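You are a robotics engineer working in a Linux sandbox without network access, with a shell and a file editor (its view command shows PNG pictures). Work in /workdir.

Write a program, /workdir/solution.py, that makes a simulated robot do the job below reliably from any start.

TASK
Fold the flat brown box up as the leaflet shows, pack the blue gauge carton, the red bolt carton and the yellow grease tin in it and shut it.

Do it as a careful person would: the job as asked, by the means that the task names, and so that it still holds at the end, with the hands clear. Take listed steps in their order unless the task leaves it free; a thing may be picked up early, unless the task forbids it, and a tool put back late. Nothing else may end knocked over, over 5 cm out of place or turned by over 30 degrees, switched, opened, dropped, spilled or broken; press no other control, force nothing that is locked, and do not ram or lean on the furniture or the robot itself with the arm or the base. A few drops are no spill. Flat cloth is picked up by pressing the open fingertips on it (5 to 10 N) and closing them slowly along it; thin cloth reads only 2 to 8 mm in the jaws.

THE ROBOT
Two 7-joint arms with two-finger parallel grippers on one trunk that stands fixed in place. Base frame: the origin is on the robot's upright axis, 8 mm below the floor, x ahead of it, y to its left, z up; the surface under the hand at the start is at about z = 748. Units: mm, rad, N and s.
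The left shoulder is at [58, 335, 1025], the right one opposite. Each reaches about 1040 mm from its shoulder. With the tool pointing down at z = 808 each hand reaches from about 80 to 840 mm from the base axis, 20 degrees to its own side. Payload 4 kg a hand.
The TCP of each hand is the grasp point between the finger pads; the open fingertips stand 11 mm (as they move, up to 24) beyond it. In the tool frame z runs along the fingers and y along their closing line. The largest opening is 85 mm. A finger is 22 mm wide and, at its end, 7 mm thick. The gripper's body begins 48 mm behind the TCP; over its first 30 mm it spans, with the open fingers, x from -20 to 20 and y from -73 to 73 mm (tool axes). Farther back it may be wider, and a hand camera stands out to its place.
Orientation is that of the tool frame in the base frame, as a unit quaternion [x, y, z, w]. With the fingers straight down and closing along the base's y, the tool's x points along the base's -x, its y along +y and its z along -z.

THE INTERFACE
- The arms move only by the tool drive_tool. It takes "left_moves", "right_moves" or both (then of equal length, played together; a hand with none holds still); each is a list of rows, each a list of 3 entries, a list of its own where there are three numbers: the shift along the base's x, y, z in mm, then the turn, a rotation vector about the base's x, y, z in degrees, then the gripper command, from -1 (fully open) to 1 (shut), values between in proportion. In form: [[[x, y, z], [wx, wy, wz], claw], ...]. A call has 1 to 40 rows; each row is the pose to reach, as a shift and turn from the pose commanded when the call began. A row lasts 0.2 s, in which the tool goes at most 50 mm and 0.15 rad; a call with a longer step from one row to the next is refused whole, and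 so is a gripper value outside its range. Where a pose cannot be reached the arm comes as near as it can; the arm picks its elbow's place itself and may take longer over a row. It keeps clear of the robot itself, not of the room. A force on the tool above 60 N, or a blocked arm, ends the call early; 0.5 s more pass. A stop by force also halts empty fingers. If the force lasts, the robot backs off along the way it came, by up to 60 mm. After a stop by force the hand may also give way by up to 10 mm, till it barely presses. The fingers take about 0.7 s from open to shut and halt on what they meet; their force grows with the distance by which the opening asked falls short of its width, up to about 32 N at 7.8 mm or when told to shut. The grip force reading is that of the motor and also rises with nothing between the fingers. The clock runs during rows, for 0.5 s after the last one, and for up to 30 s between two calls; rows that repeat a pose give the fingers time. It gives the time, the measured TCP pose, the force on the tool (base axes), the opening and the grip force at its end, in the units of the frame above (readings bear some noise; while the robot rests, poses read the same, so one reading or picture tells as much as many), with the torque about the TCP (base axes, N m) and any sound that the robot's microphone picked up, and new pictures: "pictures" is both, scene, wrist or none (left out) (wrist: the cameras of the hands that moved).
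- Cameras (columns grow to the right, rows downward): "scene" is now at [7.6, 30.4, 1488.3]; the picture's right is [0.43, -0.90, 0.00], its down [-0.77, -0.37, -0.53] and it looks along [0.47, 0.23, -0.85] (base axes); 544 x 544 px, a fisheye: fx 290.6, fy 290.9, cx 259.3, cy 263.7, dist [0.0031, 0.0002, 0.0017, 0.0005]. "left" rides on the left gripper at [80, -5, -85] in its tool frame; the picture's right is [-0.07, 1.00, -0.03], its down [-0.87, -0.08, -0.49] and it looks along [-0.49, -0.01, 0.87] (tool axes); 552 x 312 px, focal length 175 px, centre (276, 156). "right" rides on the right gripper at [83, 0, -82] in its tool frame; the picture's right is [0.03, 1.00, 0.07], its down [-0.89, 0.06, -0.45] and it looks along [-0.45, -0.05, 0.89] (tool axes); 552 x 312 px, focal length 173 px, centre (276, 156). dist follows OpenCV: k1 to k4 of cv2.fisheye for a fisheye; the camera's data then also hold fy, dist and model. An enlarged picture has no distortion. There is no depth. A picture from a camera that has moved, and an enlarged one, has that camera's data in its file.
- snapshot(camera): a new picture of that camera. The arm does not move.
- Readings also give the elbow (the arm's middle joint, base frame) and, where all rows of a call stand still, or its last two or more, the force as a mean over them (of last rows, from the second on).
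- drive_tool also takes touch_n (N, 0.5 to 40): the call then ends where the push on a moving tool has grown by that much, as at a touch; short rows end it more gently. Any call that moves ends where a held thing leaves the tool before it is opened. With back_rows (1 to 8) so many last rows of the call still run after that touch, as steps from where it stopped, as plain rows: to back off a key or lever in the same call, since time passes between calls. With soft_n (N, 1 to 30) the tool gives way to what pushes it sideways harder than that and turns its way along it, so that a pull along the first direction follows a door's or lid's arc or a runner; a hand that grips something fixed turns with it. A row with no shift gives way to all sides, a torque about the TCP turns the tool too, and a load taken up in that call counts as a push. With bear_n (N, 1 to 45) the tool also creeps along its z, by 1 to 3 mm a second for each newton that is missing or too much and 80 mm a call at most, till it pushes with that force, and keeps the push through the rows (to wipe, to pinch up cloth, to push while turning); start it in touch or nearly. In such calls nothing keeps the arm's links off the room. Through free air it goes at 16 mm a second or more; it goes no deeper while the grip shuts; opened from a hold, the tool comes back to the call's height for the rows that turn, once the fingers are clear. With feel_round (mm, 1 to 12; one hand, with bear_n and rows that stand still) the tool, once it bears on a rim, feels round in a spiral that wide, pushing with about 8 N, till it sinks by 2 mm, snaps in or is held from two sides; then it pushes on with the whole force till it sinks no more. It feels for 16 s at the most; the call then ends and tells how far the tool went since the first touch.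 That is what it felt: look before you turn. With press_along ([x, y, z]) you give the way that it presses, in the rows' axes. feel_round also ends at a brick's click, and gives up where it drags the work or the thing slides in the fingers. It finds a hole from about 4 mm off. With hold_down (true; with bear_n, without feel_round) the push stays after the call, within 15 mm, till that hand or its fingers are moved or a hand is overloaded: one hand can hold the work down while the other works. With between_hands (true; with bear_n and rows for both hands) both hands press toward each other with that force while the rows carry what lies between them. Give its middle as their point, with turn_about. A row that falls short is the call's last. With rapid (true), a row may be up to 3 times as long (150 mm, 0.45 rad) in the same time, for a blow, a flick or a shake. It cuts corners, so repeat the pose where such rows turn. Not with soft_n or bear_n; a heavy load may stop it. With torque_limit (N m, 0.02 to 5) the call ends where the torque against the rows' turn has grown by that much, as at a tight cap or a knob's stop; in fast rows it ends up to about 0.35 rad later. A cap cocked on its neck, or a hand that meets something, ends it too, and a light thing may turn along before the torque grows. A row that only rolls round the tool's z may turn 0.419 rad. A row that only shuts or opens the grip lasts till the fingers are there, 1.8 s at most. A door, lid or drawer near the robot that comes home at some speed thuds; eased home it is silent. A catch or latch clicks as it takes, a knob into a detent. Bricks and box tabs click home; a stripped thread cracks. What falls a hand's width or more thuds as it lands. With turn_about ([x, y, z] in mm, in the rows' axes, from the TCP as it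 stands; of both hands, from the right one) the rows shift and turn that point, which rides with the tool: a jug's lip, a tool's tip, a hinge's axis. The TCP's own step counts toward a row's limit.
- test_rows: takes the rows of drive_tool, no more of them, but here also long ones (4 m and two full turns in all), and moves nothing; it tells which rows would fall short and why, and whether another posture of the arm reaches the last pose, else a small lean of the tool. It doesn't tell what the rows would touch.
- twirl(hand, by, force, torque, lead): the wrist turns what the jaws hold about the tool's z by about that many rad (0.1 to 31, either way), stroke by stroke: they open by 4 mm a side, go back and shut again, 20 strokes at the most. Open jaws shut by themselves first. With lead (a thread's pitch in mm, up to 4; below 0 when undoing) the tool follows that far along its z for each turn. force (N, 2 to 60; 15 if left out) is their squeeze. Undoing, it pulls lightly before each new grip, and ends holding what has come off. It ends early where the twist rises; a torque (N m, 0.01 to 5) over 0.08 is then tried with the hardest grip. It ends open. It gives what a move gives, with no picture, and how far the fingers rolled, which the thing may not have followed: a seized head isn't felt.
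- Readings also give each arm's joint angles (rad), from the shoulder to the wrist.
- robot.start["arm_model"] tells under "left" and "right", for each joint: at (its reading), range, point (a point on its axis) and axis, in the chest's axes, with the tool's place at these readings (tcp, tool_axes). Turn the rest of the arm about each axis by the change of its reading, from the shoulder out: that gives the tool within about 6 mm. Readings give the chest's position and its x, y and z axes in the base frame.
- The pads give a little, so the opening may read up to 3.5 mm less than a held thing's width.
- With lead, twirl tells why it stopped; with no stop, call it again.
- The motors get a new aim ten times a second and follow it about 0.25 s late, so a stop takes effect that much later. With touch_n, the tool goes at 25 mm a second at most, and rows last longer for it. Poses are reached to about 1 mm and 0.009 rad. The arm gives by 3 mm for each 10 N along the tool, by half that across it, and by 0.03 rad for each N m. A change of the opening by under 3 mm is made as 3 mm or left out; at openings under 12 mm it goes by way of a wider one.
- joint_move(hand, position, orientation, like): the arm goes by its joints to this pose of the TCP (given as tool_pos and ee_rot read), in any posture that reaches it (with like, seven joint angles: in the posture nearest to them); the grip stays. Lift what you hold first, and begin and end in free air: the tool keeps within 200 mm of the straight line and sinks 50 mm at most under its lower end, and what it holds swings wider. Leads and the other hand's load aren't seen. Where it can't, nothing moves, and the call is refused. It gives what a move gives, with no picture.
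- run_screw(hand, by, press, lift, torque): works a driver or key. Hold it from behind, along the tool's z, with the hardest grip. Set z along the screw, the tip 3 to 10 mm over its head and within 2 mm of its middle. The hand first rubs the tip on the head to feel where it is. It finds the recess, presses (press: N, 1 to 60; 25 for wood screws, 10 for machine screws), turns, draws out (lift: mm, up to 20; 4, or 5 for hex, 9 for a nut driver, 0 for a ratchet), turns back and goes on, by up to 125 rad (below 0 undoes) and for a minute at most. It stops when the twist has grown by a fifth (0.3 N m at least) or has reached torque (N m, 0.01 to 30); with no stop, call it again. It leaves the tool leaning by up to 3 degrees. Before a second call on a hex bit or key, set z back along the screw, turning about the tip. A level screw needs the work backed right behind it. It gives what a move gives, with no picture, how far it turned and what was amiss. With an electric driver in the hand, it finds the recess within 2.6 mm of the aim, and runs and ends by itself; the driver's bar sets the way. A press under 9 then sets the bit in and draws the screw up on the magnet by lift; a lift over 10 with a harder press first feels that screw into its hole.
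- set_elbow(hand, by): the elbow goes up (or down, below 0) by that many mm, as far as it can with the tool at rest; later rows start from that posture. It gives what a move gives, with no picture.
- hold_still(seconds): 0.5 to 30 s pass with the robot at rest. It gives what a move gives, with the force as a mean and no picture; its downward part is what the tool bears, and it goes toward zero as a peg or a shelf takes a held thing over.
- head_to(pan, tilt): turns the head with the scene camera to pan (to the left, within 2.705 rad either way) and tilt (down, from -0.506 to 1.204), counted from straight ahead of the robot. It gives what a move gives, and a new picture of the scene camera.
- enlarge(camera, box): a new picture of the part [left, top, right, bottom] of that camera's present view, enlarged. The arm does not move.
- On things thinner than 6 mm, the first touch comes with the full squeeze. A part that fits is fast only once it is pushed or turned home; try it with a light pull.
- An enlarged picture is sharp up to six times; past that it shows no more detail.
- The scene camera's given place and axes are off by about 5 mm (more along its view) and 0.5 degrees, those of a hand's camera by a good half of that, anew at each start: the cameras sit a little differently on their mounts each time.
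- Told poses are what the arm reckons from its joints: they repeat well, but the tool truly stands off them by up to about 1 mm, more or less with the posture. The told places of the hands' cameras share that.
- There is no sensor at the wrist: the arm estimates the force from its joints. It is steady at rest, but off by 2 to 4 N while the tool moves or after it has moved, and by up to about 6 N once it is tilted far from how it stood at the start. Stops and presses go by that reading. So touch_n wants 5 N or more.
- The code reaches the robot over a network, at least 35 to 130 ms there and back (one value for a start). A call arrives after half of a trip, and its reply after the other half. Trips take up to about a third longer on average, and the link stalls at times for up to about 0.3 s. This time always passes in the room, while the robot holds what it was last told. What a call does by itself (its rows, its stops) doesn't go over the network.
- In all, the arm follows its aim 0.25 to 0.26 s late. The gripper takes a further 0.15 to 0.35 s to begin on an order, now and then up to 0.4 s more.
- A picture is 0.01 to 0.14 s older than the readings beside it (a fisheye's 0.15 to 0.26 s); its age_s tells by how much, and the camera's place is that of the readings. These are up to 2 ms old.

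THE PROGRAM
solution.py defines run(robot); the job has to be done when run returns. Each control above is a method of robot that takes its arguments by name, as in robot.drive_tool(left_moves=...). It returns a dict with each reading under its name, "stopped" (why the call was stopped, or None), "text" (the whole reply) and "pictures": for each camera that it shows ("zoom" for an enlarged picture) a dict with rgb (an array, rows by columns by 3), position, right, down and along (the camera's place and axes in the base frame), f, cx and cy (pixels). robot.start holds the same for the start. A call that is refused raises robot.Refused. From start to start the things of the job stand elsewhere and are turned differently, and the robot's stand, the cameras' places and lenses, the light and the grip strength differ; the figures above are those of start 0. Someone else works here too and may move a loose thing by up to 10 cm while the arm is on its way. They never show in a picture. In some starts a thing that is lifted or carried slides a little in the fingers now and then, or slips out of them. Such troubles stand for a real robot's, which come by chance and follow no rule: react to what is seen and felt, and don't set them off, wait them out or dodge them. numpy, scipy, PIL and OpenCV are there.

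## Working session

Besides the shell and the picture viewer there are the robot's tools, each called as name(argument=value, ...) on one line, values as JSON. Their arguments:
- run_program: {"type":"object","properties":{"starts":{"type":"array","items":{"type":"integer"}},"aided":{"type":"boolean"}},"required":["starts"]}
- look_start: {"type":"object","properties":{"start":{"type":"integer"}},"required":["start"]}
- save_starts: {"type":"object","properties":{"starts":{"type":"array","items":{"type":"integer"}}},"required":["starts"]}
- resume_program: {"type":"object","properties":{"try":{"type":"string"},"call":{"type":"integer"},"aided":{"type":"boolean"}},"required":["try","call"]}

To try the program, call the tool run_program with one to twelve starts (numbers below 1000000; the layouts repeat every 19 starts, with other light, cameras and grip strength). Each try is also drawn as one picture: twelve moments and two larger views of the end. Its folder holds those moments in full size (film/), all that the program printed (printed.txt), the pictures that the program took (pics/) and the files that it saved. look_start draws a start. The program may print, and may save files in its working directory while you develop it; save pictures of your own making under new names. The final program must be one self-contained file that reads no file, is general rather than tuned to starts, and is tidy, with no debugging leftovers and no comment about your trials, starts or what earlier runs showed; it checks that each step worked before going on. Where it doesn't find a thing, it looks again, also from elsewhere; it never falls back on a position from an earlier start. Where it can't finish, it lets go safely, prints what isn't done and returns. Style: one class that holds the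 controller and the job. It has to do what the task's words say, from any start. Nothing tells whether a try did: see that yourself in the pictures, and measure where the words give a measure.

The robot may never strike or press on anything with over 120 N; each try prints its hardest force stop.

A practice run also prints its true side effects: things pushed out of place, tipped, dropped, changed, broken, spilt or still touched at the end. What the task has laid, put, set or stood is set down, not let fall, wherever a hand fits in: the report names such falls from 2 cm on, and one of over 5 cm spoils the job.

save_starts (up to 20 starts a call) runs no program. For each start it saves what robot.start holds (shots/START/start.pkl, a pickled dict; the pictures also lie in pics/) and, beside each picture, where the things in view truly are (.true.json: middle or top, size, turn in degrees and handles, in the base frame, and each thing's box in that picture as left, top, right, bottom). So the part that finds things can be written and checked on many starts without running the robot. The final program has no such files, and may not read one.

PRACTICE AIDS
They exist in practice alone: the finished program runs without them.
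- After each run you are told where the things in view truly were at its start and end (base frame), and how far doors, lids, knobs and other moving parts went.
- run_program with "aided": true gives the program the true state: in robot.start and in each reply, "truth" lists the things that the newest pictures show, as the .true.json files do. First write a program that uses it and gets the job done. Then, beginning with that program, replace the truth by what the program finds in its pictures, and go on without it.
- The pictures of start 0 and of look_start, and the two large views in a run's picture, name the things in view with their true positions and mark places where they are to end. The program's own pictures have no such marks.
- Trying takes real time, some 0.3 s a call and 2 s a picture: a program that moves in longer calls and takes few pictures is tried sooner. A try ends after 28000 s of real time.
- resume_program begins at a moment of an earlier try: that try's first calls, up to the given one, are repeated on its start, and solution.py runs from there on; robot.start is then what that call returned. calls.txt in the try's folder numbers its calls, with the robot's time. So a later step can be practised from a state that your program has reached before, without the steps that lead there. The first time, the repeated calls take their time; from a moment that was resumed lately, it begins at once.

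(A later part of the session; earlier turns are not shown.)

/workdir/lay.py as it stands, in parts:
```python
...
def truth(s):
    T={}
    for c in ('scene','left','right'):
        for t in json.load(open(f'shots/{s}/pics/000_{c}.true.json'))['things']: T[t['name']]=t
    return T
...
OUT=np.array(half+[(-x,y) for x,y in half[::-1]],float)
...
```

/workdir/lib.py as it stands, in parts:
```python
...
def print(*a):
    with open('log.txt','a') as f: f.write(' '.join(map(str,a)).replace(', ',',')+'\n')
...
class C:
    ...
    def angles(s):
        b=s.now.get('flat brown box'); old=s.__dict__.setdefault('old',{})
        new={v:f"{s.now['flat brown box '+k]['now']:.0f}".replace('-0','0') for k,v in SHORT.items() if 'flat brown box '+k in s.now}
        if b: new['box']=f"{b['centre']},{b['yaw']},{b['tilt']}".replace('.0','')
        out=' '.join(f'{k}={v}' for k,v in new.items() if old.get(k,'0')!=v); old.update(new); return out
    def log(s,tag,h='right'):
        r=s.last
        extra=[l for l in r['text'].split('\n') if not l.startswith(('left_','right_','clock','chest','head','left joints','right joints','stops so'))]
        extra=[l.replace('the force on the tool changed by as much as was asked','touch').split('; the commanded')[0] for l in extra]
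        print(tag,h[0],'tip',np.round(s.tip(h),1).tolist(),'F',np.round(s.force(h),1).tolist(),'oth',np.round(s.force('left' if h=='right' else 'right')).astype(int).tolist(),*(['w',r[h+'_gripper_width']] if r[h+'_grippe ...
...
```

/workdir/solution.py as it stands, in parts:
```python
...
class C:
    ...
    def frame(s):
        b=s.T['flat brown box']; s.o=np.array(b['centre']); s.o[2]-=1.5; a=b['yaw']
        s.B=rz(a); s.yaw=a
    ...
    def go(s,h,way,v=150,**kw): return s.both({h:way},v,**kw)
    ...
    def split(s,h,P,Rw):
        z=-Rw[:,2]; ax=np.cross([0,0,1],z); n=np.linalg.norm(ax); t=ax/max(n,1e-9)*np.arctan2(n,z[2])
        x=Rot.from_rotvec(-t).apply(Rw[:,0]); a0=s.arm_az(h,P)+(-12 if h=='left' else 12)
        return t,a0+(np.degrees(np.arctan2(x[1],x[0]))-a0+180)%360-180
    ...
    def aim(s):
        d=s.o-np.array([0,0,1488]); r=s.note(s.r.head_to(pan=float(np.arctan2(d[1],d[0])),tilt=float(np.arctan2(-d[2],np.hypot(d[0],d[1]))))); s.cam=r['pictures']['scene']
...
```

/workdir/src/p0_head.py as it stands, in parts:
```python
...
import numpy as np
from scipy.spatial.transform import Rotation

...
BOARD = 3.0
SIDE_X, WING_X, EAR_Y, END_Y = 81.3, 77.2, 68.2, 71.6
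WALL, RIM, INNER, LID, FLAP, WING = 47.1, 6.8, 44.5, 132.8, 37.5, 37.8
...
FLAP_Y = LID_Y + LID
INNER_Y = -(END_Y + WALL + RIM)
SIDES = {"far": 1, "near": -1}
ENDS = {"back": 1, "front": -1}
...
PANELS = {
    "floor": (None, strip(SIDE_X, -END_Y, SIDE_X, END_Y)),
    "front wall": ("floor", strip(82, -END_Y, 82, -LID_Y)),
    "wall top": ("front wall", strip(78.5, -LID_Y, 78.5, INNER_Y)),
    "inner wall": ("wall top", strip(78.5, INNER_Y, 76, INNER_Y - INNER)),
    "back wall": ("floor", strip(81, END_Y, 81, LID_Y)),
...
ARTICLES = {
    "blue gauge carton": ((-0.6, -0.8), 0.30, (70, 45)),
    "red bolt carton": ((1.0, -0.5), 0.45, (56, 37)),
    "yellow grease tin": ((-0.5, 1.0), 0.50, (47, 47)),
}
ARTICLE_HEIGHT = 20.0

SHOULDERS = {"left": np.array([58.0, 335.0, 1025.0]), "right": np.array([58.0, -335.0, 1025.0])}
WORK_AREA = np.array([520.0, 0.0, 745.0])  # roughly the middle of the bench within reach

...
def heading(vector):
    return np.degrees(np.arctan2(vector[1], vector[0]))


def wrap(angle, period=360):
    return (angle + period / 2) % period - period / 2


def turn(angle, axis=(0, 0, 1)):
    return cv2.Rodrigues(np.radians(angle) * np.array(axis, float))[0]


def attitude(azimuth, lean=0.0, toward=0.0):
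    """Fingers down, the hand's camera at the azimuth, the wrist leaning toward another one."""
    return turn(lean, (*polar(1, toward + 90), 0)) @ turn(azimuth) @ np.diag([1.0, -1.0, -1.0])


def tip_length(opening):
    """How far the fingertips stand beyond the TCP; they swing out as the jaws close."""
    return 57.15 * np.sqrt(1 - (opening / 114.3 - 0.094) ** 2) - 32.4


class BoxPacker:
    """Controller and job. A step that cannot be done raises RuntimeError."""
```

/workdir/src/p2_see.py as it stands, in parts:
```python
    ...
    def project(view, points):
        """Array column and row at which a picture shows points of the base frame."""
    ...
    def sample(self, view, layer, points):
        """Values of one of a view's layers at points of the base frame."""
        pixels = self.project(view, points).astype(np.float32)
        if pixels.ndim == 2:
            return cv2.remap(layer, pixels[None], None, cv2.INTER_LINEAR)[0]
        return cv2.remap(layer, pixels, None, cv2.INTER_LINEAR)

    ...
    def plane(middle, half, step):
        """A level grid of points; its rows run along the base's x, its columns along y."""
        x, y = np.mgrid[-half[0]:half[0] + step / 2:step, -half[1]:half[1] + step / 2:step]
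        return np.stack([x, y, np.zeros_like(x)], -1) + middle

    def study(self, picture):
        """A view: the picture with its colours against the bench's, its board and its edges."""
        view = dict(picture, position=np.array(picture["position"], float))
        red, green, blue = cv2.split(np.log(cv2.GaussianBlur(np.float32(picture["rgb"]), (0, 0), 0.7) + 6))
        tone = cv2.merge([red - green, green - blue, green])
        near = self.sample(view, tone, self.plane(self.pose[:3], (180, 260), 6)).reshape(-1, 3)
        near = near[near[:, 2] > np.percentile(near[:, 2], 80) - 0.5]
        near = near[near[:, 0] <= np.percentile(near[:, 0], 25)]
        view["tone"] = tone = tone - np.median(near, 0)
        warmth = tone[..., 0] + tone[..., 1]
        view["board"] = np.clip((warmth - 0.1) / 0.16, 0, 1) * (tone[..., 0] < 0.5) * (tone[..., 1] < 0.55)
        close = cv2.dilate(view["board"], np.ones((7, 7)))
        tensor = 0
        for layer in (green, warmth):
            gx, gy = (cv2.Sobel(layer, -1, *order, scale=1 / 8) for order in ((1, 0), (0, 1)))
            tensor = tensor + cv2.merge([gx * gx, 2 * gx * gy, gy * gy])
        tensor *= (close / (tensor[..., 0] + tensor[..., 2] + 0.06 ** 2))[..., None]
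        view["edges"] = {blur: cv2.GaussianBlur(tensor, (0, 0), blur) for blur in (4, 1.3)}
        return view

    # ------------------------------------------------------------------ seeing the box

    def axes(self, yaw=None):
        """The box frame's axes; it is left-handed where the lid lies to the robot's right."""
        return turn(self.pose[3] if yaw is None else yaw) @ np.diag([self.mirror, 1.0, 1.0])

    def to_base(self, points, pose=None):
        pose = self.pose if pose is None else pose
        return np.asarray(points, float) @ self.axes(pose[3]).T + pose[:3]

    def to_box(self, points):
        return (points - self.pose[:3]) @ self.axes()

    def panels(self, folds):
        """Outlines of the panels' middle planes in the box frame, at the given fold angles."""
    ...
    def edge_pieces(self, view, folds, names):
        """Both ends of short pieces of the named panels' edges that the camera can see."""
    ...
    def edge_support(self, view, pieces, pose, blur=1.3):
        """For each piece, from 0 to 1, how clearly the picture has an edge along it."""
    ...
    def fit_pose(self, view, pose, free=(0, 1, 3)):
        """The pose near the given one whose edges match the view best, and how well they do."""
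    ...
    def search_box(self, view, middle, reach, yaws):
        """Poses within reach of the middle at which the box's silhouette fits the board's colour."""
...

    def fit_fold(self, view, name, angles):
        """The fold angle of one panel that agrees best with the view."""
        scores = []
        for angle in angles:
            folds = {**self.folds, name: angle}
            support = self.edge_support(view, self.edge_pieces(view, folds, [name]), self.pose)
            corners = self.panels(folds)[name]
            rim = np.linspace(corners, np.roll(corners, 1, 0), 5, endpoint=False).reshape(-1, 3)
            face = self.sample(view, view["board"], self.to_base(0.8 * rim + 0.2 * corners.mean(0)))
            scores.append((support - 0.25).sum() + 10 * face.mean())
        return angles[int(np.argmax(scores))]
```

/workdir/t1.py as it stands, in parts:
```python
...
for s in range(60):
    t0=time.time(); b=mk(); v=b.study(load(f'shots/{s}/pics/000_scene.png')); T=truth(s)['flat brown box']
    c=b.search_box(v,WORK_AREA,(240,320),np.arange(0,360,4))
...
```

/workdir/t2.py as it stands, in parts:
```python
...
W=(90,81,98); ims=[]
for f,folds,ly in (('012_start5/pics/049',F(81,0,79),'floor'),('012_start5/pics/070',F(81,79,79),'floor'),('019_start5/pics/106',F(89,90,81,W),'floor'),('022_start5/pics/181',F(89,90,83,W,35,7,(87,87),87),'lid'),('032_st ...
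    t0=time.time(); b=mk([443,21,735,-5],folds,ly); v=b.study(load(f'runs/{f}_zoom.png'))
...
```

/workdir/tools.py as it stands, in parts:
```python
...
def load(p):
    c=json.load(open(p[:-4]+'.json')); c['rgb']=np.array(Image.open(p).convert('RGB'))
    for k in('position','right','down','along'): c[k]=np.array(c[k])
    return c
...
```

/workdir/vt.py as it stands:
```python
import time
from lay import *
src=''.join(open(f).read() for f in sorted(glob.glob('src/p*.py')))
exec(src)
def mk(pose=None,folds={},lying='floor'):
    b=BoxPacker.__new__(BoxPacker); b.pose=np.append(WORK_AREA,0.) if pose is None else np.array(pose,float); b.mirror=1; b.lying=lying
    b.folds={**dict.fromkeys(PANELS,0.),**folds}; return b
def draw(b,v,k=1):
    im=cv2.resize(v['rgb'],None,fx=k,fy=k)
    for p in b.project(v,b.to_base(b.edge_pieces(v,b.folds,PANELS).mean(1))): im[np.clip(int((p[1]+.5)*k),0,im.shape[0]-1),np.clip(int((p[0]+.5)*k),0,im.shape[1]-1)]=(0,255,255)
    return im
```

View /workdir/pics/s.png

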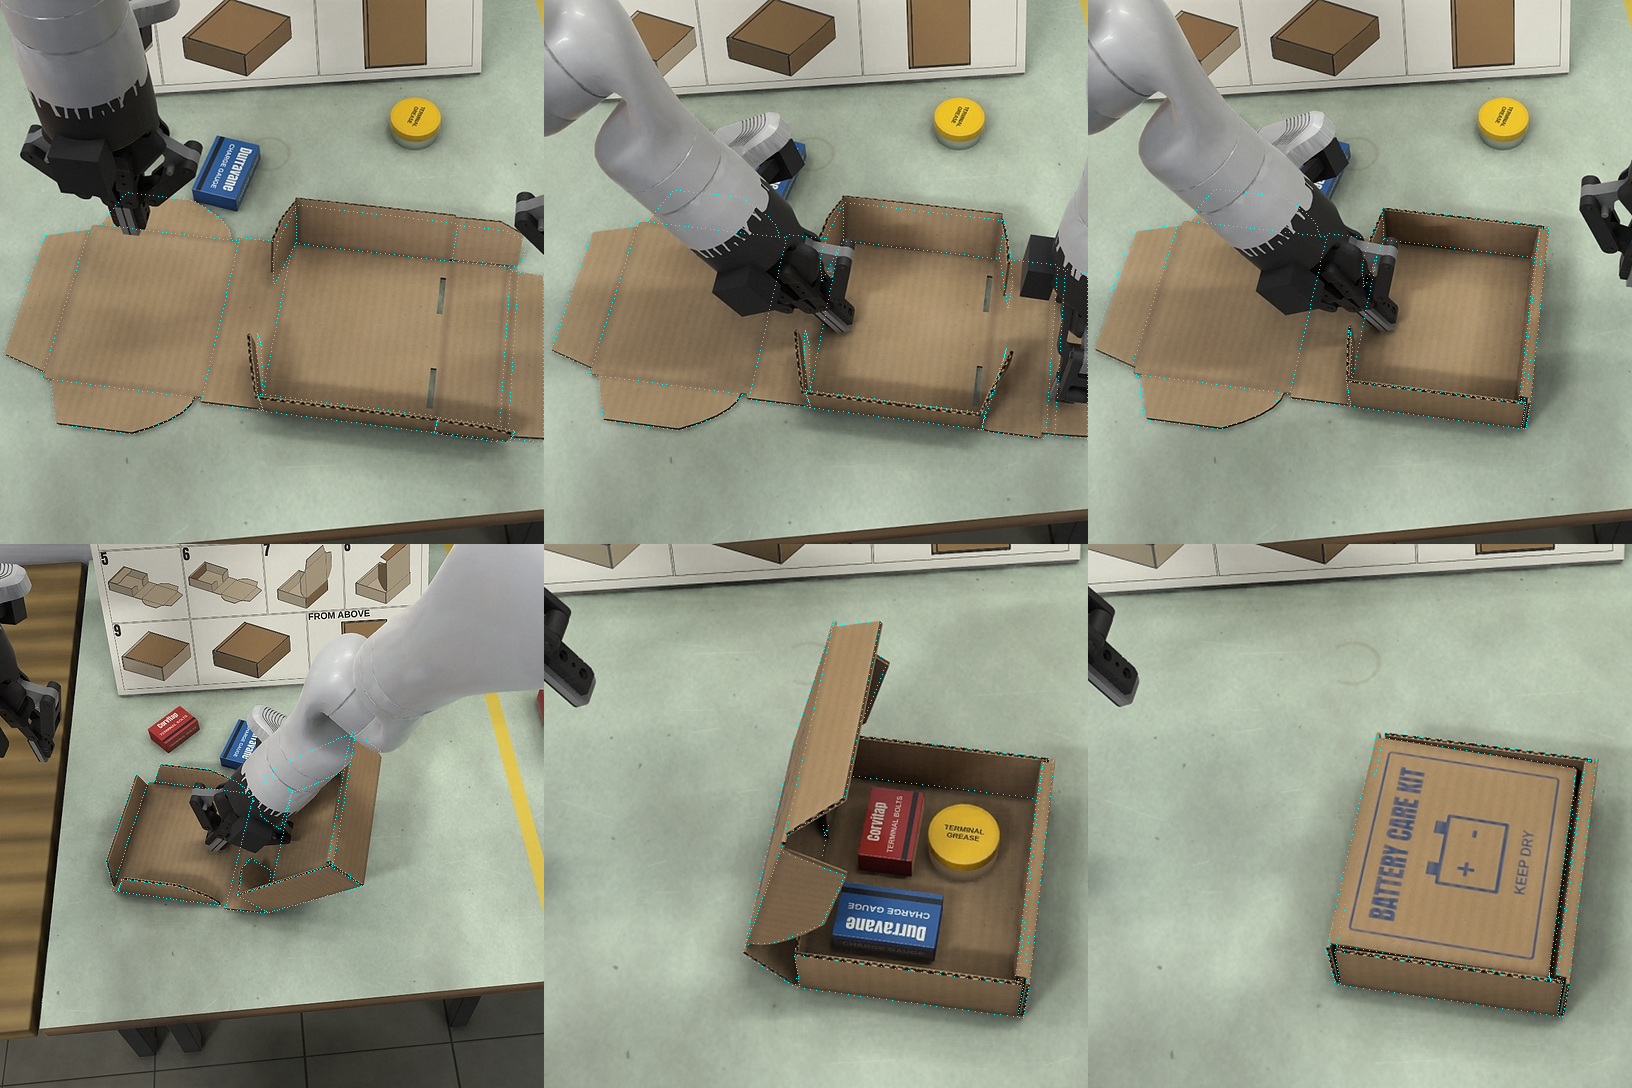

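```bash
cd /workdir && python3 - <<'E'
s=open('src/p2_see.py').read()
i=s.index('    def fit_fold')
s=s[:i]+'''    def agreement(self, view, folds):
        """How much of the view's edges and board the box explains at these fold angles."""
        pieces = self.edge_pieces(view, folds, PANELS)
        pixel_size = np.linalg.norm(self.pose[:3] - view["position"]) / view["f"]
        places = self.project(view, self.to_base(pieces.mean(1))) * pixel_size
        crowding = np.clip(1 - cdist(places, places) / 6, 0, None).sum(1) / 6
        edges = ((self.edge_support(view, pieces, self.pose) - 0.12) / crowding).sum()
        shape = np.zeros(view["board"].shape, np.uint8)
        for corners in self.panels(folds).values():
            cv2.fillConvexPoly(shape, np.int32(self.project(view, self.to_base(corners)) + 0.5), 1)
        return edges + 0.04 * pixel_size ** 2 * (view["board"][shape > 0] - view["bench"][shape > 0]).sum()

    def fit_fold(self, view, name):
        """Measures one panel's fold angle, and keeps it."""
        def best(angles):
            return max(angles, key=lambda angle: self.agreement(view, {**self.folds, name: angle}))

        rough = best(range(0, 113, 4))
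        self.folds[name] = best(range(max(rough - 3, 0), rough + 4))
        return self.folds[name]

    # ------------------------------------------------------------------ seeing the bench

    def find_article(self, view, name, level=0.0):
        """Middle (base frame), length, width and heading of an article that stands at that level."""
        weights, threshold, size = ARTICLES[name]
        colour = view["tone"][..., :2] @ np.float32(weights) * (view["tone"][..., 2] > -2.2)
        mask = cv2.morphologyEx(np.uint8(colour > threshold), cv2.MORPH_OPEN, np.ones((2, 2)))
        gap = 2 * int(5 * view["f"] / np.linalg.norm(self.pose[:3] - view["position"])) + 1
        mask = cv2.morphologyEx(mask, cv2.MORPH_CLOSE, np.ones((gap, gap)))
        lowest = 14 if name.endswith("tin") else 2  # only the tin's lid is coloured
        found = []
        for contour in cv2.findContours(mask, cv2.RETR_EXTERNAL, cv2.CHAIN_APPROX_SIMPLE)[0]:
            if cv2.contourArea(contour) < 60 or contour.min() < 2 or (contour >= np.flip(mask.shape) - 2).any():
                continue
            pixels = (cv2.convexHull(contour)[:, 0] - (view["cx"], view["cy"])) / view["f"]
            rays = pixels @ np.array([view["right"], view["down"]]) + view["along"]
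            top, foot = (np.float32(view["position"] + rays / rays[:, 2:] * (z - view["position"][2]))[:, :2].copy()
                         for z in self.pose[2] + level + np.array([ARTICLE_HEIGHT, lowest]))
            area, footprint = cv2.intersectConvexConvex(top, foot)
            if area > 0.45 * size[0] * size[1]:
                middle, sides, angle = cv2.minAreaRect(footprint)
                misfit = np.abs(np.log(np.sort(sides)[::-1] / size)).max()
                found.append((misfit, {"middle": np.array([*middle, self.pose[2] + level]), "length": max(sides),
                                       "width": min(sides), "heading": angle + 90 * (sides[1] > sides[0])}))
        misfit, article = min(found, key=lambda entry: entry[0], default=(1, None))
        return article if misfit < 0.25 else None

    def choose_place(self, view):
        """The pose for the flat blank that suits the arms and leaves the fingers room round it."""
        step, half = 4, np.array([440, 600])
        grid = self.plane((*WORK_AREA[:2], self.pose[2]), half, step)
        tone = cv2.medianBlur(self.sample(view, view["tone"], grid), 3)
        bare = np.uint8(self.sample(view, cv2.blur(view["bench"], (3, 3)), grid) > 0.4)
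        for corners in self.panels(self.folds).values():
            cv2.fillConvexPoly(bare, np.int32((self.to_base(corners) - grid[0, 0])[:, 1::-1] / step + 0.5), 1)
        bare = cv2.morphologyEx(bare, cv2.MORPH_CLOSE, np.ones((9, 9)))  # bridges painted lines
        things = np.uint8(np.any([tone[..., :2] @ weights > limit for weights, limit, _ in ARTICLES.values()], 0))
        things = cv2.morphologyEx(things, cv2.MORPH_CLOSE, np.ones((3, 3)))
        things = cv2.morphologyEx(things, cv2.MORPH_OPEN, cv2.getStructuringElement(cv2.MORPH_ELLIPSE, (9, 9)))
        crowded = np.clip(1 - cv2.distanceTransform(1 - things, cv2.DIST_L2, 3) * step / 25, 0, 1)
        unsupported = np.clip(1 - cv2.distanceTransform(bare, cv2.DIST_L2, 3) * step / 25, 0, 1)
        unsupported *= np.where(tone[..., 0] + tone[..., 1] > 0.25, 0.3, 1)  # wood beside the bench

        blank = np.concatenate([np.linspace(outline, np.roll(outline, 1, 0), 3, endpoint=False).reshape(-1, 2)
                                for _, outline in PANELS.values()])
        fingertips = [(0, -185), (0, 300)] + [(s * x, y) for s in (1, -1) for x, y in ((143, 25), (130, 205))]
        hands = fingertips + [(0, y) for y in (-210, -235, -255, 325, 345)]
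        x, y = np.mgrid[380:600:8, -160:161:8].reshape(2, -1)
        square = self.pose[3] - wrap(self.pose[3], 180)
        options = []
        for slant in range(-16, 17, 4):
            def under(layer, points):
                points = np.array(points) @ turn(square + slant)[:2, :2].T + np.stack([x, y], 1)[:, None]
                cells = np.clip(np.int32((points - grid[0, 0, :2]) / step + 0.5), 0, np.array(layer.shape) - 1)
                return layer[cells[..., 0], cells[..., 1]]

            cost = (3 * under(crowded, blank).max(1) + 2 * under(crowded, hands).sum(1)
                    + 10 * under(unsupported, blank).mean(1) + 2 * under(unsupported, fingertips).sum(1)
                    + ((x - 440) / 110) ** 2 + ((y + 20 * np.cos(np.radians(square))) / 130) ** 2 + (slant / 18) ** 2)
            options.append((cost.min(), x[cost.argmin()], y[cost.argmin()], self.pose[2], square + slant))
        return np.array(min(options)[1:])

'''
s=s.replace('''        close = cv2.dilate''','''        view["bench"] = np.float32((warmth < 0.14) & (np.abs(tone[..., 0] - tone[..., 1]) < 0.09) & (tone[..., 2] > -0.6))
        close = cv2.dilate''')
open('src/p2_see.py','w').write(s)
s=open('src/p0_head.py').read().replace("from scipy.spatial.transform","from scipy.spatial.distance import cdist\nfrom scipy.spatial.transform"); open('src/p0_head.py','w').write(s)
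E
sed -i 's/int(b.fit_fold(v,n,np.arange(0,121,2))-folds\[n\]),end=., .)/b.fit_fold(v,n)-folds[n],end=", "); b.folds[n]=folds[n]/; s/F(81,0,79)/F(69,0,69)/; s/F(81,79,79)/F(69,69,69)/' t2.py; python3 t2.py
cat > t3.py <<'E'
from vt import *
W=Image.new('RGB',(1500,840))
for s in range(19):
    b=mk(); v=b.study(load(f'shots/{s+int(sys.argv[1])}/pics/000_scene.png')); T=truth(s)['flat brown box']
    b.pose=b.fit_pose(v,b.search_box(v,WORK_AREA,(240,320),np.arange(0,360,4))[0])[0]
    v=b.study(v); p=b.choose_place(v); print(s,p[[0,1,3]].round().astype(int).tolist(),end=' ')
    k=3.6; vv,u=np.mgrid[0:210,0:300]; P=np.stack([930-vv*k,580-u*k,np.full(u.shape,745.)],-1)
    im=b.sample(v,v['rgb'],P); m=b.sample(v,v['bench'],P)>.5; im[m]=im[m]*.7+np.array([0,70,0])
    Q=b.to_base(np.c_[OUT,OUT[:,0]*0],p); cv2.polylines(im,[np.int32(np.stack([(580-Q[:,1])/k,(930-Q[:,0])/k],-1))],True,(0,255,255),1)
    cv2.putText(im,str(s),(3,15),0,.5,(255,255,0),1); W.paste(Image.fromarray(im),(s%5*300,s//5*210))
W.save('pics/s.png')
E
python3 t3.py 0
```

```text
012 [435.   9. 735.  -5.] [436.   9. 735.  -5.] 0.33 [437.7  10.3 732.   -5. ] 0.34
fsid 0, nsid 9, fear 0, near 103, fear 6, near 5, iwal 3, bwal 0, llid 0, fwin 0, nwin 2, ffla 0, 3.9
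012 [439.   9. 735.  -5.] [438.2   7.5 735.   -5.2] 0.29 [440.4   8.5 731.2  -5.2] 0.3
fsid 1, nsid 11, fear 15, near 34, fear 6, near 5, iwal 9, bwal 0, llid 0, fwin 115, nwin 3, ffla 0, 4.0
019 [439.   9. 735.  -5.] [439.5  10.8 735.   -5.2] 0.37 [443.1  10.6 728.2  -5.2] 0.41
fsid 1, nsid 1, fear 9, near 9, fear 1, near -1, iwal -5, bwal 0, llid 0, fwin 115, nwin 0, ffla 57, 3.8
022 [439.   9. 735.  -5.] [437.5  10.2 735.   -5.8] 0.35 [440.7  11.6 729.   -5.8] 0.36
fsid 9, nsid 1, fear -6, near -7, fear -70, near 2, iwal 12, bwal 1, llid 0, fwin 2, nwin 3, ffla 1, 3.6
032 [439.   9. 735.  -5.] [437.5  11.  735.   -5.6] 0.54 [439.2  11.  732.   -5.5] 0.55
fsid 0, nsid 4, fear 4, near 9, fear -6, near 20, iwal -1, bwal 0, llid 0, fwin 5, nwin -3, ffla -1, 3.5
033 [439.  13. 735.  -5.] [438.8  12.8 735.   -6.1] 0.65 [440.   12.8 732.7  -6.3] 0.66
fsid 0, nsid 19, fear -5, near 25, fear 13, near 11, iwal -35, bwal 0, llid 0, fwin -35, nwin 5, ffla 2, 3.3
0 [500, -40, 0] 1 [412, 64, 360] 2 [476, -56, 0] 3 [476, -16, 0] 4 [500, -64, 352] 5 [444, -16, 368] 6 [484, -24, 356] 7 [436, -56, 0] 8 [572, -40, 0] 9 [436, -128, 8] 10 [492, 8, -4] 11 [420, -16, 4] 12 [516, 0, -4] 13 [532, 32, -8] 14 [524, 8, -4] 15 [436, -8, 360] 16 [484, 32, 356] 17 [492, -24, -4] 18 [476, 16, 180] 
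```

View /workdir/pics/s.png

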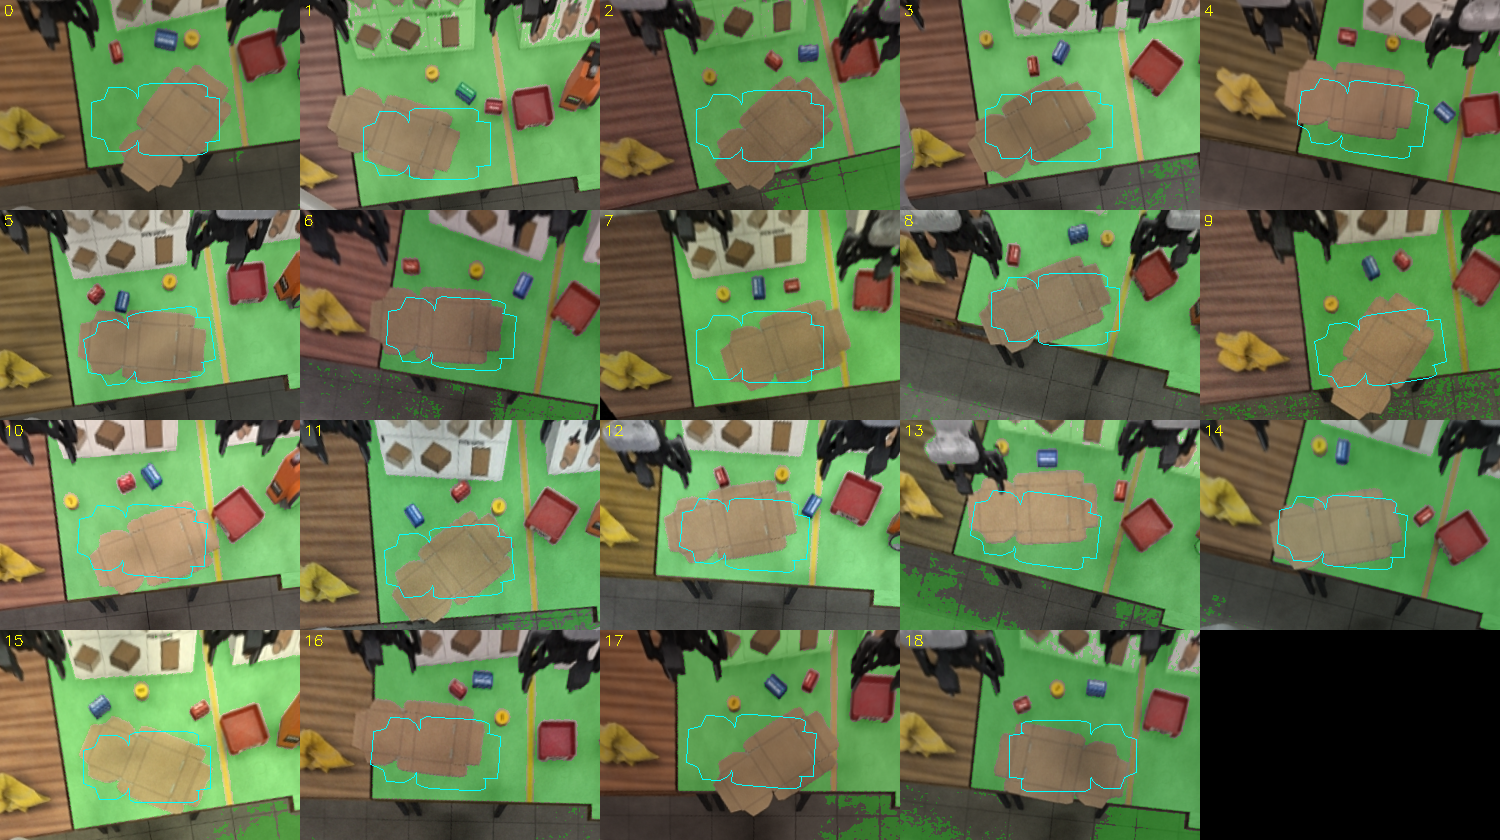

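```bash
cd /workdir && grep -h -E '^(touch|edge|push)' runs/028*/log.txt runs/022*/log.txt | cut -c1-90; cat old/e7.py | head -12; grep -h -B3 -A2 click runs/019*/log.txt | cut -c1-150 | head -12; grep -h -E '^(b1|b2|roll|rel)' runs/017*/log.txt | tail -13 | cut -c1-150
```

```text
touch l tip [-0.1,254.3,2.2] F [-0.9,-0.5,1.5] oth [-7,-6,34] w 85.3 box=[446,22,737],-5,0
edge l tip [-0.4,248.1,1.7] F [0.3,0.9,2.3] oth [-7,-6,35] w 85.3  stopped in row 8 (left 
edge off 1.5
push l tip [-0.1,248.0,1.8] F [-0.7,7.0,3.1] oth [-7,-6,34] w 85.3  
touch l tip [81.7,204.6,1.2] F [-2.2,1.6,4.9] oth [-8,-13,35] w 85.3  
edge l tip [75.6,205.0,1.7] F [-0.6,1.0,4.3] oth [-8,-13,35] w 84.7  stopped in row 7 (lef
edge off 2.8
push l tip [75.3,205.1,1.9] F [3.4,-0.9,4.1] oth [-8,-13,35] w 85.3  
touch l tip [-80.1,204.6,2.1] F [0.4,-0.9,2.6] oth [-7,-12,34] w 85.3  stopped in row 6 (l
edge l tip [-70.5,205.1,2.1] F [-3.1,-1.2,4.1] oth [-7,-11,34] w 85.3  stopped in row 10 (
edge off -2.3
push l tip [-70.5,205.4,2.0] F [-6.7,-0.1,5.6] oth [-7,-11,34] w 85.3  
touch l tip [-0.1,254.2,2.2] F [-0.1,-0.0,1.7] oth [-7,-6,34] w 85.3 box=[446,22,737],-5,0
edge l tip [-0.1,248.1,1.9] F [-1.2,0.1,0.6] oth [-7,-6,34] w 85.3  stopped in row 10 (lef
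edge off 1.5
push l tip [0.1,248.0,1.7] F [-1.0,5.5,1.3] oth [-7,-6,34] w 85.3  
touch l tip [81.1,204.6,2.3] F [-0.8,-1.7,2.4] oth [-9,-11,35] w 84.7 box=[447,40,789],-6,
edge l tip [75.2,205.1,2.7] F [1.6,-0.8,2.7] oth [-9,-11,36] w 85.3  stopped in row 8 (lef
edge off 2.4
push l tip [74.6,205.2,1.9] F [8.6,-1.0,1.2] oth [-9,-11,36] w 85.3  
touch l tip [-81.3,205.1,2.4] F [-0.2,-1.5,1.8] oth [-8,-11,35] w 85.3  stopped in row 6 (
edge l tip [-70.8,205.2,2.1] F [-2.2,-0.8,4.3] oth [-8,-10,35] w 85.3  stopped in row 12 (
edge off -1.9
push l tip [-70.8,205.6,1.9] F [-7.6,-1.0,5.7] oth [-8,-10,35] w 85.3  
def run(robot):
    c=C(robot); c.shot(); c.frame(); h='right'
    c.note(robot.enlarge(camera='scene',box=[280,240,340,300]))
    for x in (0,44,-44):
        p,R,w=fw(c,[-4,14],0,25,0); p[0]=x
        c.fly(h,p,R,w,z=70)
        c.go(h,[(None,None,0)]); c.go(h,[(None,)]*3); c.log('pinch',h)
        c.go(h,[(p-[0,0,4],)],v=10); c.log('down',h)
        c.go(h,[(None,None,25)]); c.log('open',h)
    c.go(h,[(c.tip(h,True)+[0,0,70],),([0,-150,110],)]); c.log('rel',h)
    c.note(robot.enlarge(camera='scene',box=[280,240,340,300]))
pinch r tip [0.4,-68.6,13.4] F [-3.1,-3.1,0.1] oth [-1,1,34] w 9.3 Ls=88 Rs=88 LFe=90 RFe=90 LBe=81 RBe=81 F=90 T=71 I=110 box=[446,20,737],-5,0 
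TXT heard: click,click
press r tip [-0.2,-65.5,49.7] F [-5.3,-1.2,16.4] oth [0,1,34] Ls=89 Rs=89 T=81 I=98 box=[447,20,737],-5,0 heard: click,click
press r tip [0.1,-64.9,49.7] F [-2.6,-2.3,12.9] oth [-1,1,34] LFe=91 RFe=91 F=91 
rel r tip [-0.0,-169.5,120.1] F [0.3,2.0,0.2] oth [-1,1,34] LFe=90 RFe=90 F=90 
b1 r tip [1.0,-108.7,45.5] F [1.2,-2.6,0.0] oth [-2,2,35] w 50.8 F=45 T=57 I=22 box=[446,20,737],-5,0 
b2 r tip [1.2,-77.8,46.4] F [1.7,-2.8,1.9] oth [-2,2,35] w 50.8 Ls=77 Rs=77 LFe=85 RFe=86 F=72 T=58 I=23 
roll40,50 r tip [1.2,-65.1,51.9] F [0.3,-2.5,1.3] oth [-2,2,34] w 50.8 LFe=93 RFe=94 F=85 T=46 I=20 
roll40,50 r tip [1.4,-56.4,54.5] F [1.1,-1.5,2.0] oth [-2,2,34] w 50.8 Ls=78 LFe=97 RFe=98 F=88 T=44 I=19 
roll30,45 r tip [1.3,-54.7,49.7] F [2.5,-1.8,3.3] oth [-1,2,34] w 44.7 Ls=80 Rs=80 LFe=101 RFe=102 F=89 T=52 I=25 
roll20,42 r tip [1.2,-53.8,43.9] F [1.3,1.0,4.1] oth [-1,2,34] w 42.0 Ls=84 Rs=84 RFe=101 F=88 T=63 I=29 
roll10,39 r tip [1.4,-54.4,36.9] F [-0.3,0.9,5.2] oth [-1,2,34] w 39.1 Ls=87 Rs=87 LFe=92 RFe=92 T=76 I=33 
roll0,33 r tip [1.4,-58.0,28.2] F [0.6,-0.2,5.3] oth [-1,2,34] w 31.3 Ls=90 Rs=90 LFe=91 RFe=91 F=89 T=97 I=34 
roll0,22 r tip [1.5,-61.7,22.5] F [-0.1,0.4,9.9] oth [-1,2,34] w 22.3 LFe=90 RFe=90 F=90 T=98 I=54 
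roll0,14 r tip [1.6,-64.0,20.5] F [1.0,1.2,12.4] oth [-1,2,34] w 18.3 F=89 T=91 I=70 
roll0,9 r tip [1.8,-65.1,20.6] F [-1.2,0.4,11.1] oth [-1,2,34] w 15.9 T=82 I=84 
roll0,5 r tip [1.8,-65.3,20.6] F [-0.1,0.2,11.1] oth [-1,1,34] w 15.7 Rs=89 T=80 I=88 
rel r tip [0.8,-150.8,109.7] F [-0.7,0.5,0.0] oth [-2,2,35] w 24.9 Ls=88 Rs=88 F=90 T=70 I=107 
```

```bash
cd /workdir && cat > src/p1_move.py <<'E'
    def __init__(self, robot):
        self.robot = robot
        self.reading = robot.start
        self.aim = {hand: self.measured(hand) for hand in SHOULDERS}
        self.opening = {hand: min(self.reading[f"{hand}_gripper_width"], 85) for hand in SHOULDERS}
        self.sounds = []
        self.holder = None  # the hand that is holding the box down
        self.scene = None  # the scene camera's whole picture
        self.scene_error = (np.eye(3), np.zeros(3))  # turn and shift that set that camera right
        self.hand_error = {hand: np.zeros(3) for hand in SHOULDERS}  # hand cameras' shifts, tool axes

        self.pose = np.append(WORK_AREA, 0.0)  # the box frame's origin and yaw
        self.mirror = 1.0
        self.folds = dict.fromkeys(PANELS, 0.0)
        self.lying = "floor"  # the panel that lies on the bench
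        self.lid_hand, self.front_hand = "left", "right"
        self.packed = []

    # ------------------------------------------------------------------ moving
    # A waypoint is (point midway between the fingertips, attitude, opening), in the box frame.

    def call(self, control, **arguments):
        reply = getattr(self.robot, control)(**arguments)
        if "left_tool_pos" in reply:
            self.reading = reply
        for heard in re.findall(r"heard: (.*)", reply["text"]):
            self.sounds += re.findall(r"\w+", heard)
        return reply

    def measured(self, hand):
        return np.array(self.reading[f"{hand}_tool_pos"]), Rotation.from_quat(self.reading[f"{hand}_ee_rot"]).as_matrix()

    def tool_pose(self, waypoint):
        point, rotation, opening = waypoint
        rotation = self.axes() @ rotation @ np.diag([1, self.mirror, 1])
        return self.to_base(point) - rotation[:, 2] * tip_length(opening), rotation

    def waypoint(self, pose, opening):
        position, rotation = pose
        point = self.to_box(position + rotation[:, 2] * tip_length(opening))
        return point, self.axes().T @ rotation @ np.diag([1, self.mirror, 1]), opening

    def here(self, hand, shift=(0, 0, 0), opening=None):
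        """The waypoint last commanded, shifted or with another opening."""
        point, rotation, present = self.waypoint(self.aim[hand], self.opening[hand])
        return point + shift, rotation, present if opening is None else opening

    def tip(self, hand):
        """Where the fingertips really are."""
        return self.waypoint(self.measured(hand), self.opening[hand])[0]

    def rows(self, hand, way, speed):
        """The way cut into steps of one row each."""
        point, rotation, opening = self.here(hand)
        rows = []
        for goal in way:
            swing = Rotation.from_matrix(goal[1] @ rotation.T).as_rotvec()
            count = int(max(np.linalg.norm(goal[0] - point) / min(0.2 * speed, 34), np.linalg.norm(swing) / 0.14)) + 1
            rows += [(point + part * (goal[0] - point), Rotation.from_rotvec(part * swing).as_matrix() @ rotation,
                      opening + part * (goal[2] - opening)) for part in np.arange(1, count + 1) / count]
            point, rotation, opening = np.array(goal[0], float), goal[1], goal[2]
        return rows

    def drive(self, ways, speed, **options):
        """Moves one or both hands through waypoints; tells whether an asked-for touch ended it."""
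        rows = {hand: self.rows(hand, way, speed) for hand, way in ways.items()}
        count, done = max(map(len, rows.values())), 0
        while done < count:
            moves, last = {}, {}
            for hand, own in rows.items():
                chunk = [own[min(i, len(own) - 1)] for i in range(done, min(done + 40, count))]
                poses = [self.tool_pose(row) for row in chunk]
                position, rotation = self.aim[hand]
                moves[f"{hand}_moves"] = [
                    [(p - position).tolist(), Rotation.from_matrix(r @ rotation.T).as_rotvec(degrees=True).tolist(),
                     float(np.clip(1 - row[2] / 42.5, -1, 1))] for (p, r), row in zip(poses, chunk)]
                last[hand] = poses[-1]
            reply = self.call("drive_tool", **moves, **options)
            stop, stop_row = reply["stopped"], re.search(r"stopped in row (\d+)", reply["text"])
            done += int(stop_row[1]) if stop_row else 40
            for hand, own in rows.items():
                adrift = stop or "bear_n" in options or "out of reach" in reply["text"]
                self.aim[hand] = self.measured(hand) if adrift else last[hand]
                self.opening[hand] = own[min(done, len(own)) - 1][2]
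            if stop and "as much as was asked" in stop:
                return True
            if stop and "left the tool" not in stop:
                raise RuntimeError(f"the arm was stopped: {stop}")
        return False

    def move(self, hand, way, speed=120, **options):
        return self.drive({hand: way}, speed, **options)

    def touch(self, hand, way, force=6):
        return self.move(hand, way, 8, touch_n=force)

    def wait(self, seconds):
        self.call("hold_still", seconds=seconds)

    def fly(self, hand, goal, height=110):
        """Up, across at a safe height and down; the wrist turns the way round that its joint allows."""
        def lean_and_twist(pose, likely):
            up = -pose[1][:, 2]
            axis = np.cross((0, 0, 1), up)
            lean = axis / max(np.linalg.norm(axis), 1e-9) * np.arccos(min(up[2], 1))
            likely += heading(pose[0] - SHOULDERS[hand])
            return np.append(lean, likely + wrap(heading(Rotation.from_rotvec(-lean).apply(pose[1][:, 0])) - likely))

        wound = np.degrees(self.reading[f"{hand}_joint angles"][6]) * (-1 if hand == "left" else 1)
        first, final = lean_and_twist(self.aim[hand], wound), lean_and_twist(self.tool_pose(goal), 0)
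        start, rotation, opening = self.here(hand)
        start, end = (np.append(point[:2], max(point[2], height)) for point in (start, goal[0]))
        count = int(abs(final[3] - first[3]) / 7.5 + np.linalg.norm(final[:3] - first[:3]) / 0.2) + 2
        way = [(start, rotation, opening)]
        for point, state in zip(np.linspace(start, end, count)[1:], np.linspace(first, final, count)[1:]):
            rotation = Rotation.from_rotvec(state[:3]).as_matrix() @ attitude(state[3])
            way.append((point, self.waypoint((point, rotation), 0)[1], goal[2]))
        self.move(hand, way + [goal], 170)
        if np.linalg.norm(self.tip(hand) - goal[0]) > 10:
            raise RuntimeError(f"the {hand} hand did not get to its place")

    def park(self, hand):
        """Takes a hand up and to its own side, out of the scene camera's view."""
        if hand == self.holder:
            self.release_hold()
        spot = np.array([400, 1.1 * SHOULDERS[hand][1], self.pose[2] + 230])
        if np.linalg.norm(self.aim[hand][0] - spot) > 30:
            self.fly(hand, self.waypoint((spot, attitude(0)), self.opening[hand]), 190)

    def hold(self, hand, y, rotation, height=110):
        """Holds the box down with shut fingertips on its middle line, until released."""
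        self.fly(hand, ((0, y, 13), rotation, 0), height)
        self.holder = hand
        self.move(hand, [self.here(hand)] * 8, bear_n=35, hold_down=True, press_along=[0, 0, -1])

    def release_hold(self):
        hand, self.holder = self.holder, None
        self.move(hand, [self.here(hand, (0, 0, 30))], 50)
        self.aim[hand] = self.measured(hand)

E
python3 - <<'E'
s=open('src/p2_see.py').read()
s=s.replace('''        near = self.sample(view, tone, self.plane(self.pose[:3], (180, 260), 6)).reshape(-1, 3)
        near = near[near[:, 2] > np.percentile(near[:, 2], 80) - 0.5]
        near = near[near[:, 0] <= np.percentile(near[:, 0], 25)]
        view["tone"] = tone = tone - np.median(near, 0)
''','''        pale = cv2.resize(tone, None, fx=0.125, fy=0.125, interpolation=cv2.INTER_AREA).reshape(-1, 3)
        pale = pale[(pale[:, 2] > np.percentile(pale[:, 2], 85) - 0.5) & (np.abs(pale[:, 1] - 0.14) < 0.3)]
        if len(pale):  # the bench is the least red of the pale things in view
            tone -= np.median(pale[pale[:, 0] <= np.percentile(pale[:, 0], 35)], 0)
        view["tone"] = tone
''')
s=s.replace('''    # ------------------------------------------------------------------ seeing the box
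''','''    def look(self, point=None, half=85):
        """An enlarged view from the scene camera round a point of the base frame, or of the box."""
        point = self.to_base((0, 55, 20)) if point is None else point
        u, v = np.clip(self.project(self.scene, point), half, self.scene["rgb"].shape[0] - half)
        box = [int(edge) for edge in (u - half, v - half, u + half, v + half)]
        picture = self.call("enlarge", camera="scene", box=box)["pictures"]["zoom"]
        rotation, shift = self.scene_error
        data = {key: rotation @ picture[key] for key in ("position", "right", "down", "along")}
        return self.study({**picture, **data, "position": data["position"] + shift})

    def look_from(self, hand):
        picture = self.call("snapshot", camera=hand)["pictures"][hand]
        return self.study({**picture, "position": picture["position"] + self.measured(hand)[1] @ self.hand_error[hand]})

    # ------------------------------------------------------------------ seeing the box
''')
s=s.replace('''    def agreement(''','''    def track(self):
        """Looks where the box is now, in case it slid or was moved, and returns the view."""
        view = self.look()
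        rival = self.search_box(view, self.pose[:3], (120, 120), self.pose[3] + np.arange(-40, 41, 4))[0]
        (pose, match), (other, other_match) = self.fit_pose(view, self.pose), self.fit_pose(view, rival)
        self.pose = other if other_match > 1.1 * match else pose
        return view

    def agreement(''')
s=s.replace('''        bare = np.uint8(self.sample(view, cv2.blur(view["bench"], (3, 3)), grid) > 0.4)
''','''        count, patches = cv2.connectedComponents(np.uint8(self.sample(view, view["bench"], grid) > 0.6), connectivity=4)
        brightness = np.bincount(patches.ravel(), tone[..., 2].ravel(), count) / np.bincount(patches.ravel(), None, count)
        bare = np.uint8((brightness > -0.3)[patches] & (patches > 0))  # the room's floor is darker
''')
open('src/p2_see.py','w').write(s)
E
cat > src/p3_fold.py <<'E'
    # ------------------------------------------------------------------ getting ready

    def ensure(self, what, action, done, tries=3):
        """Does an action, again if need be, until a check shows that it has worked."""
        for attempt in range(tries):
            try:
                action(attempt)
            except RuntimeError as trouble:
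                print(f"{what}: {trouble}")
            if done():
                return
            print(f"{what}: not yet done")
        raise RuntimeError(f"could not {what}")

    def find_blank(self):
        for hand in SHOULDERS:
            self.park(hand)
        for sideways in (0, 300, -300):
            middle = WORK_AREA + (0, sideways, 0)
            self.scene = self.call("head_to", pan=float(np.arctan2(middle[1], middle[0])), tilt=0.98)["pictures"]["scene"]
            view = self.look(middle, 150)
            guesses = self.search_box(view, middle, (240, 320), np.arange(0, 360, 4))[:3]
            pose, match = max((self.fit_pose(view, guess) for guess in guesses), key=lambda fit: fit[1])
            if match > 0.18:
                self.pose = pose
                self.pose = self.fit_pose(self.look(), pose, (0, 1, 2, 3))[0]
                if np.cos(np.radians(pose[3])) < 0:
                    self.mirror, self.lid_hand, self.front_hand = -1.0, "right", "left"
                return view
        raise RuntimeError("the flat box is not to be seen")

    def slide_blank(self, goal):
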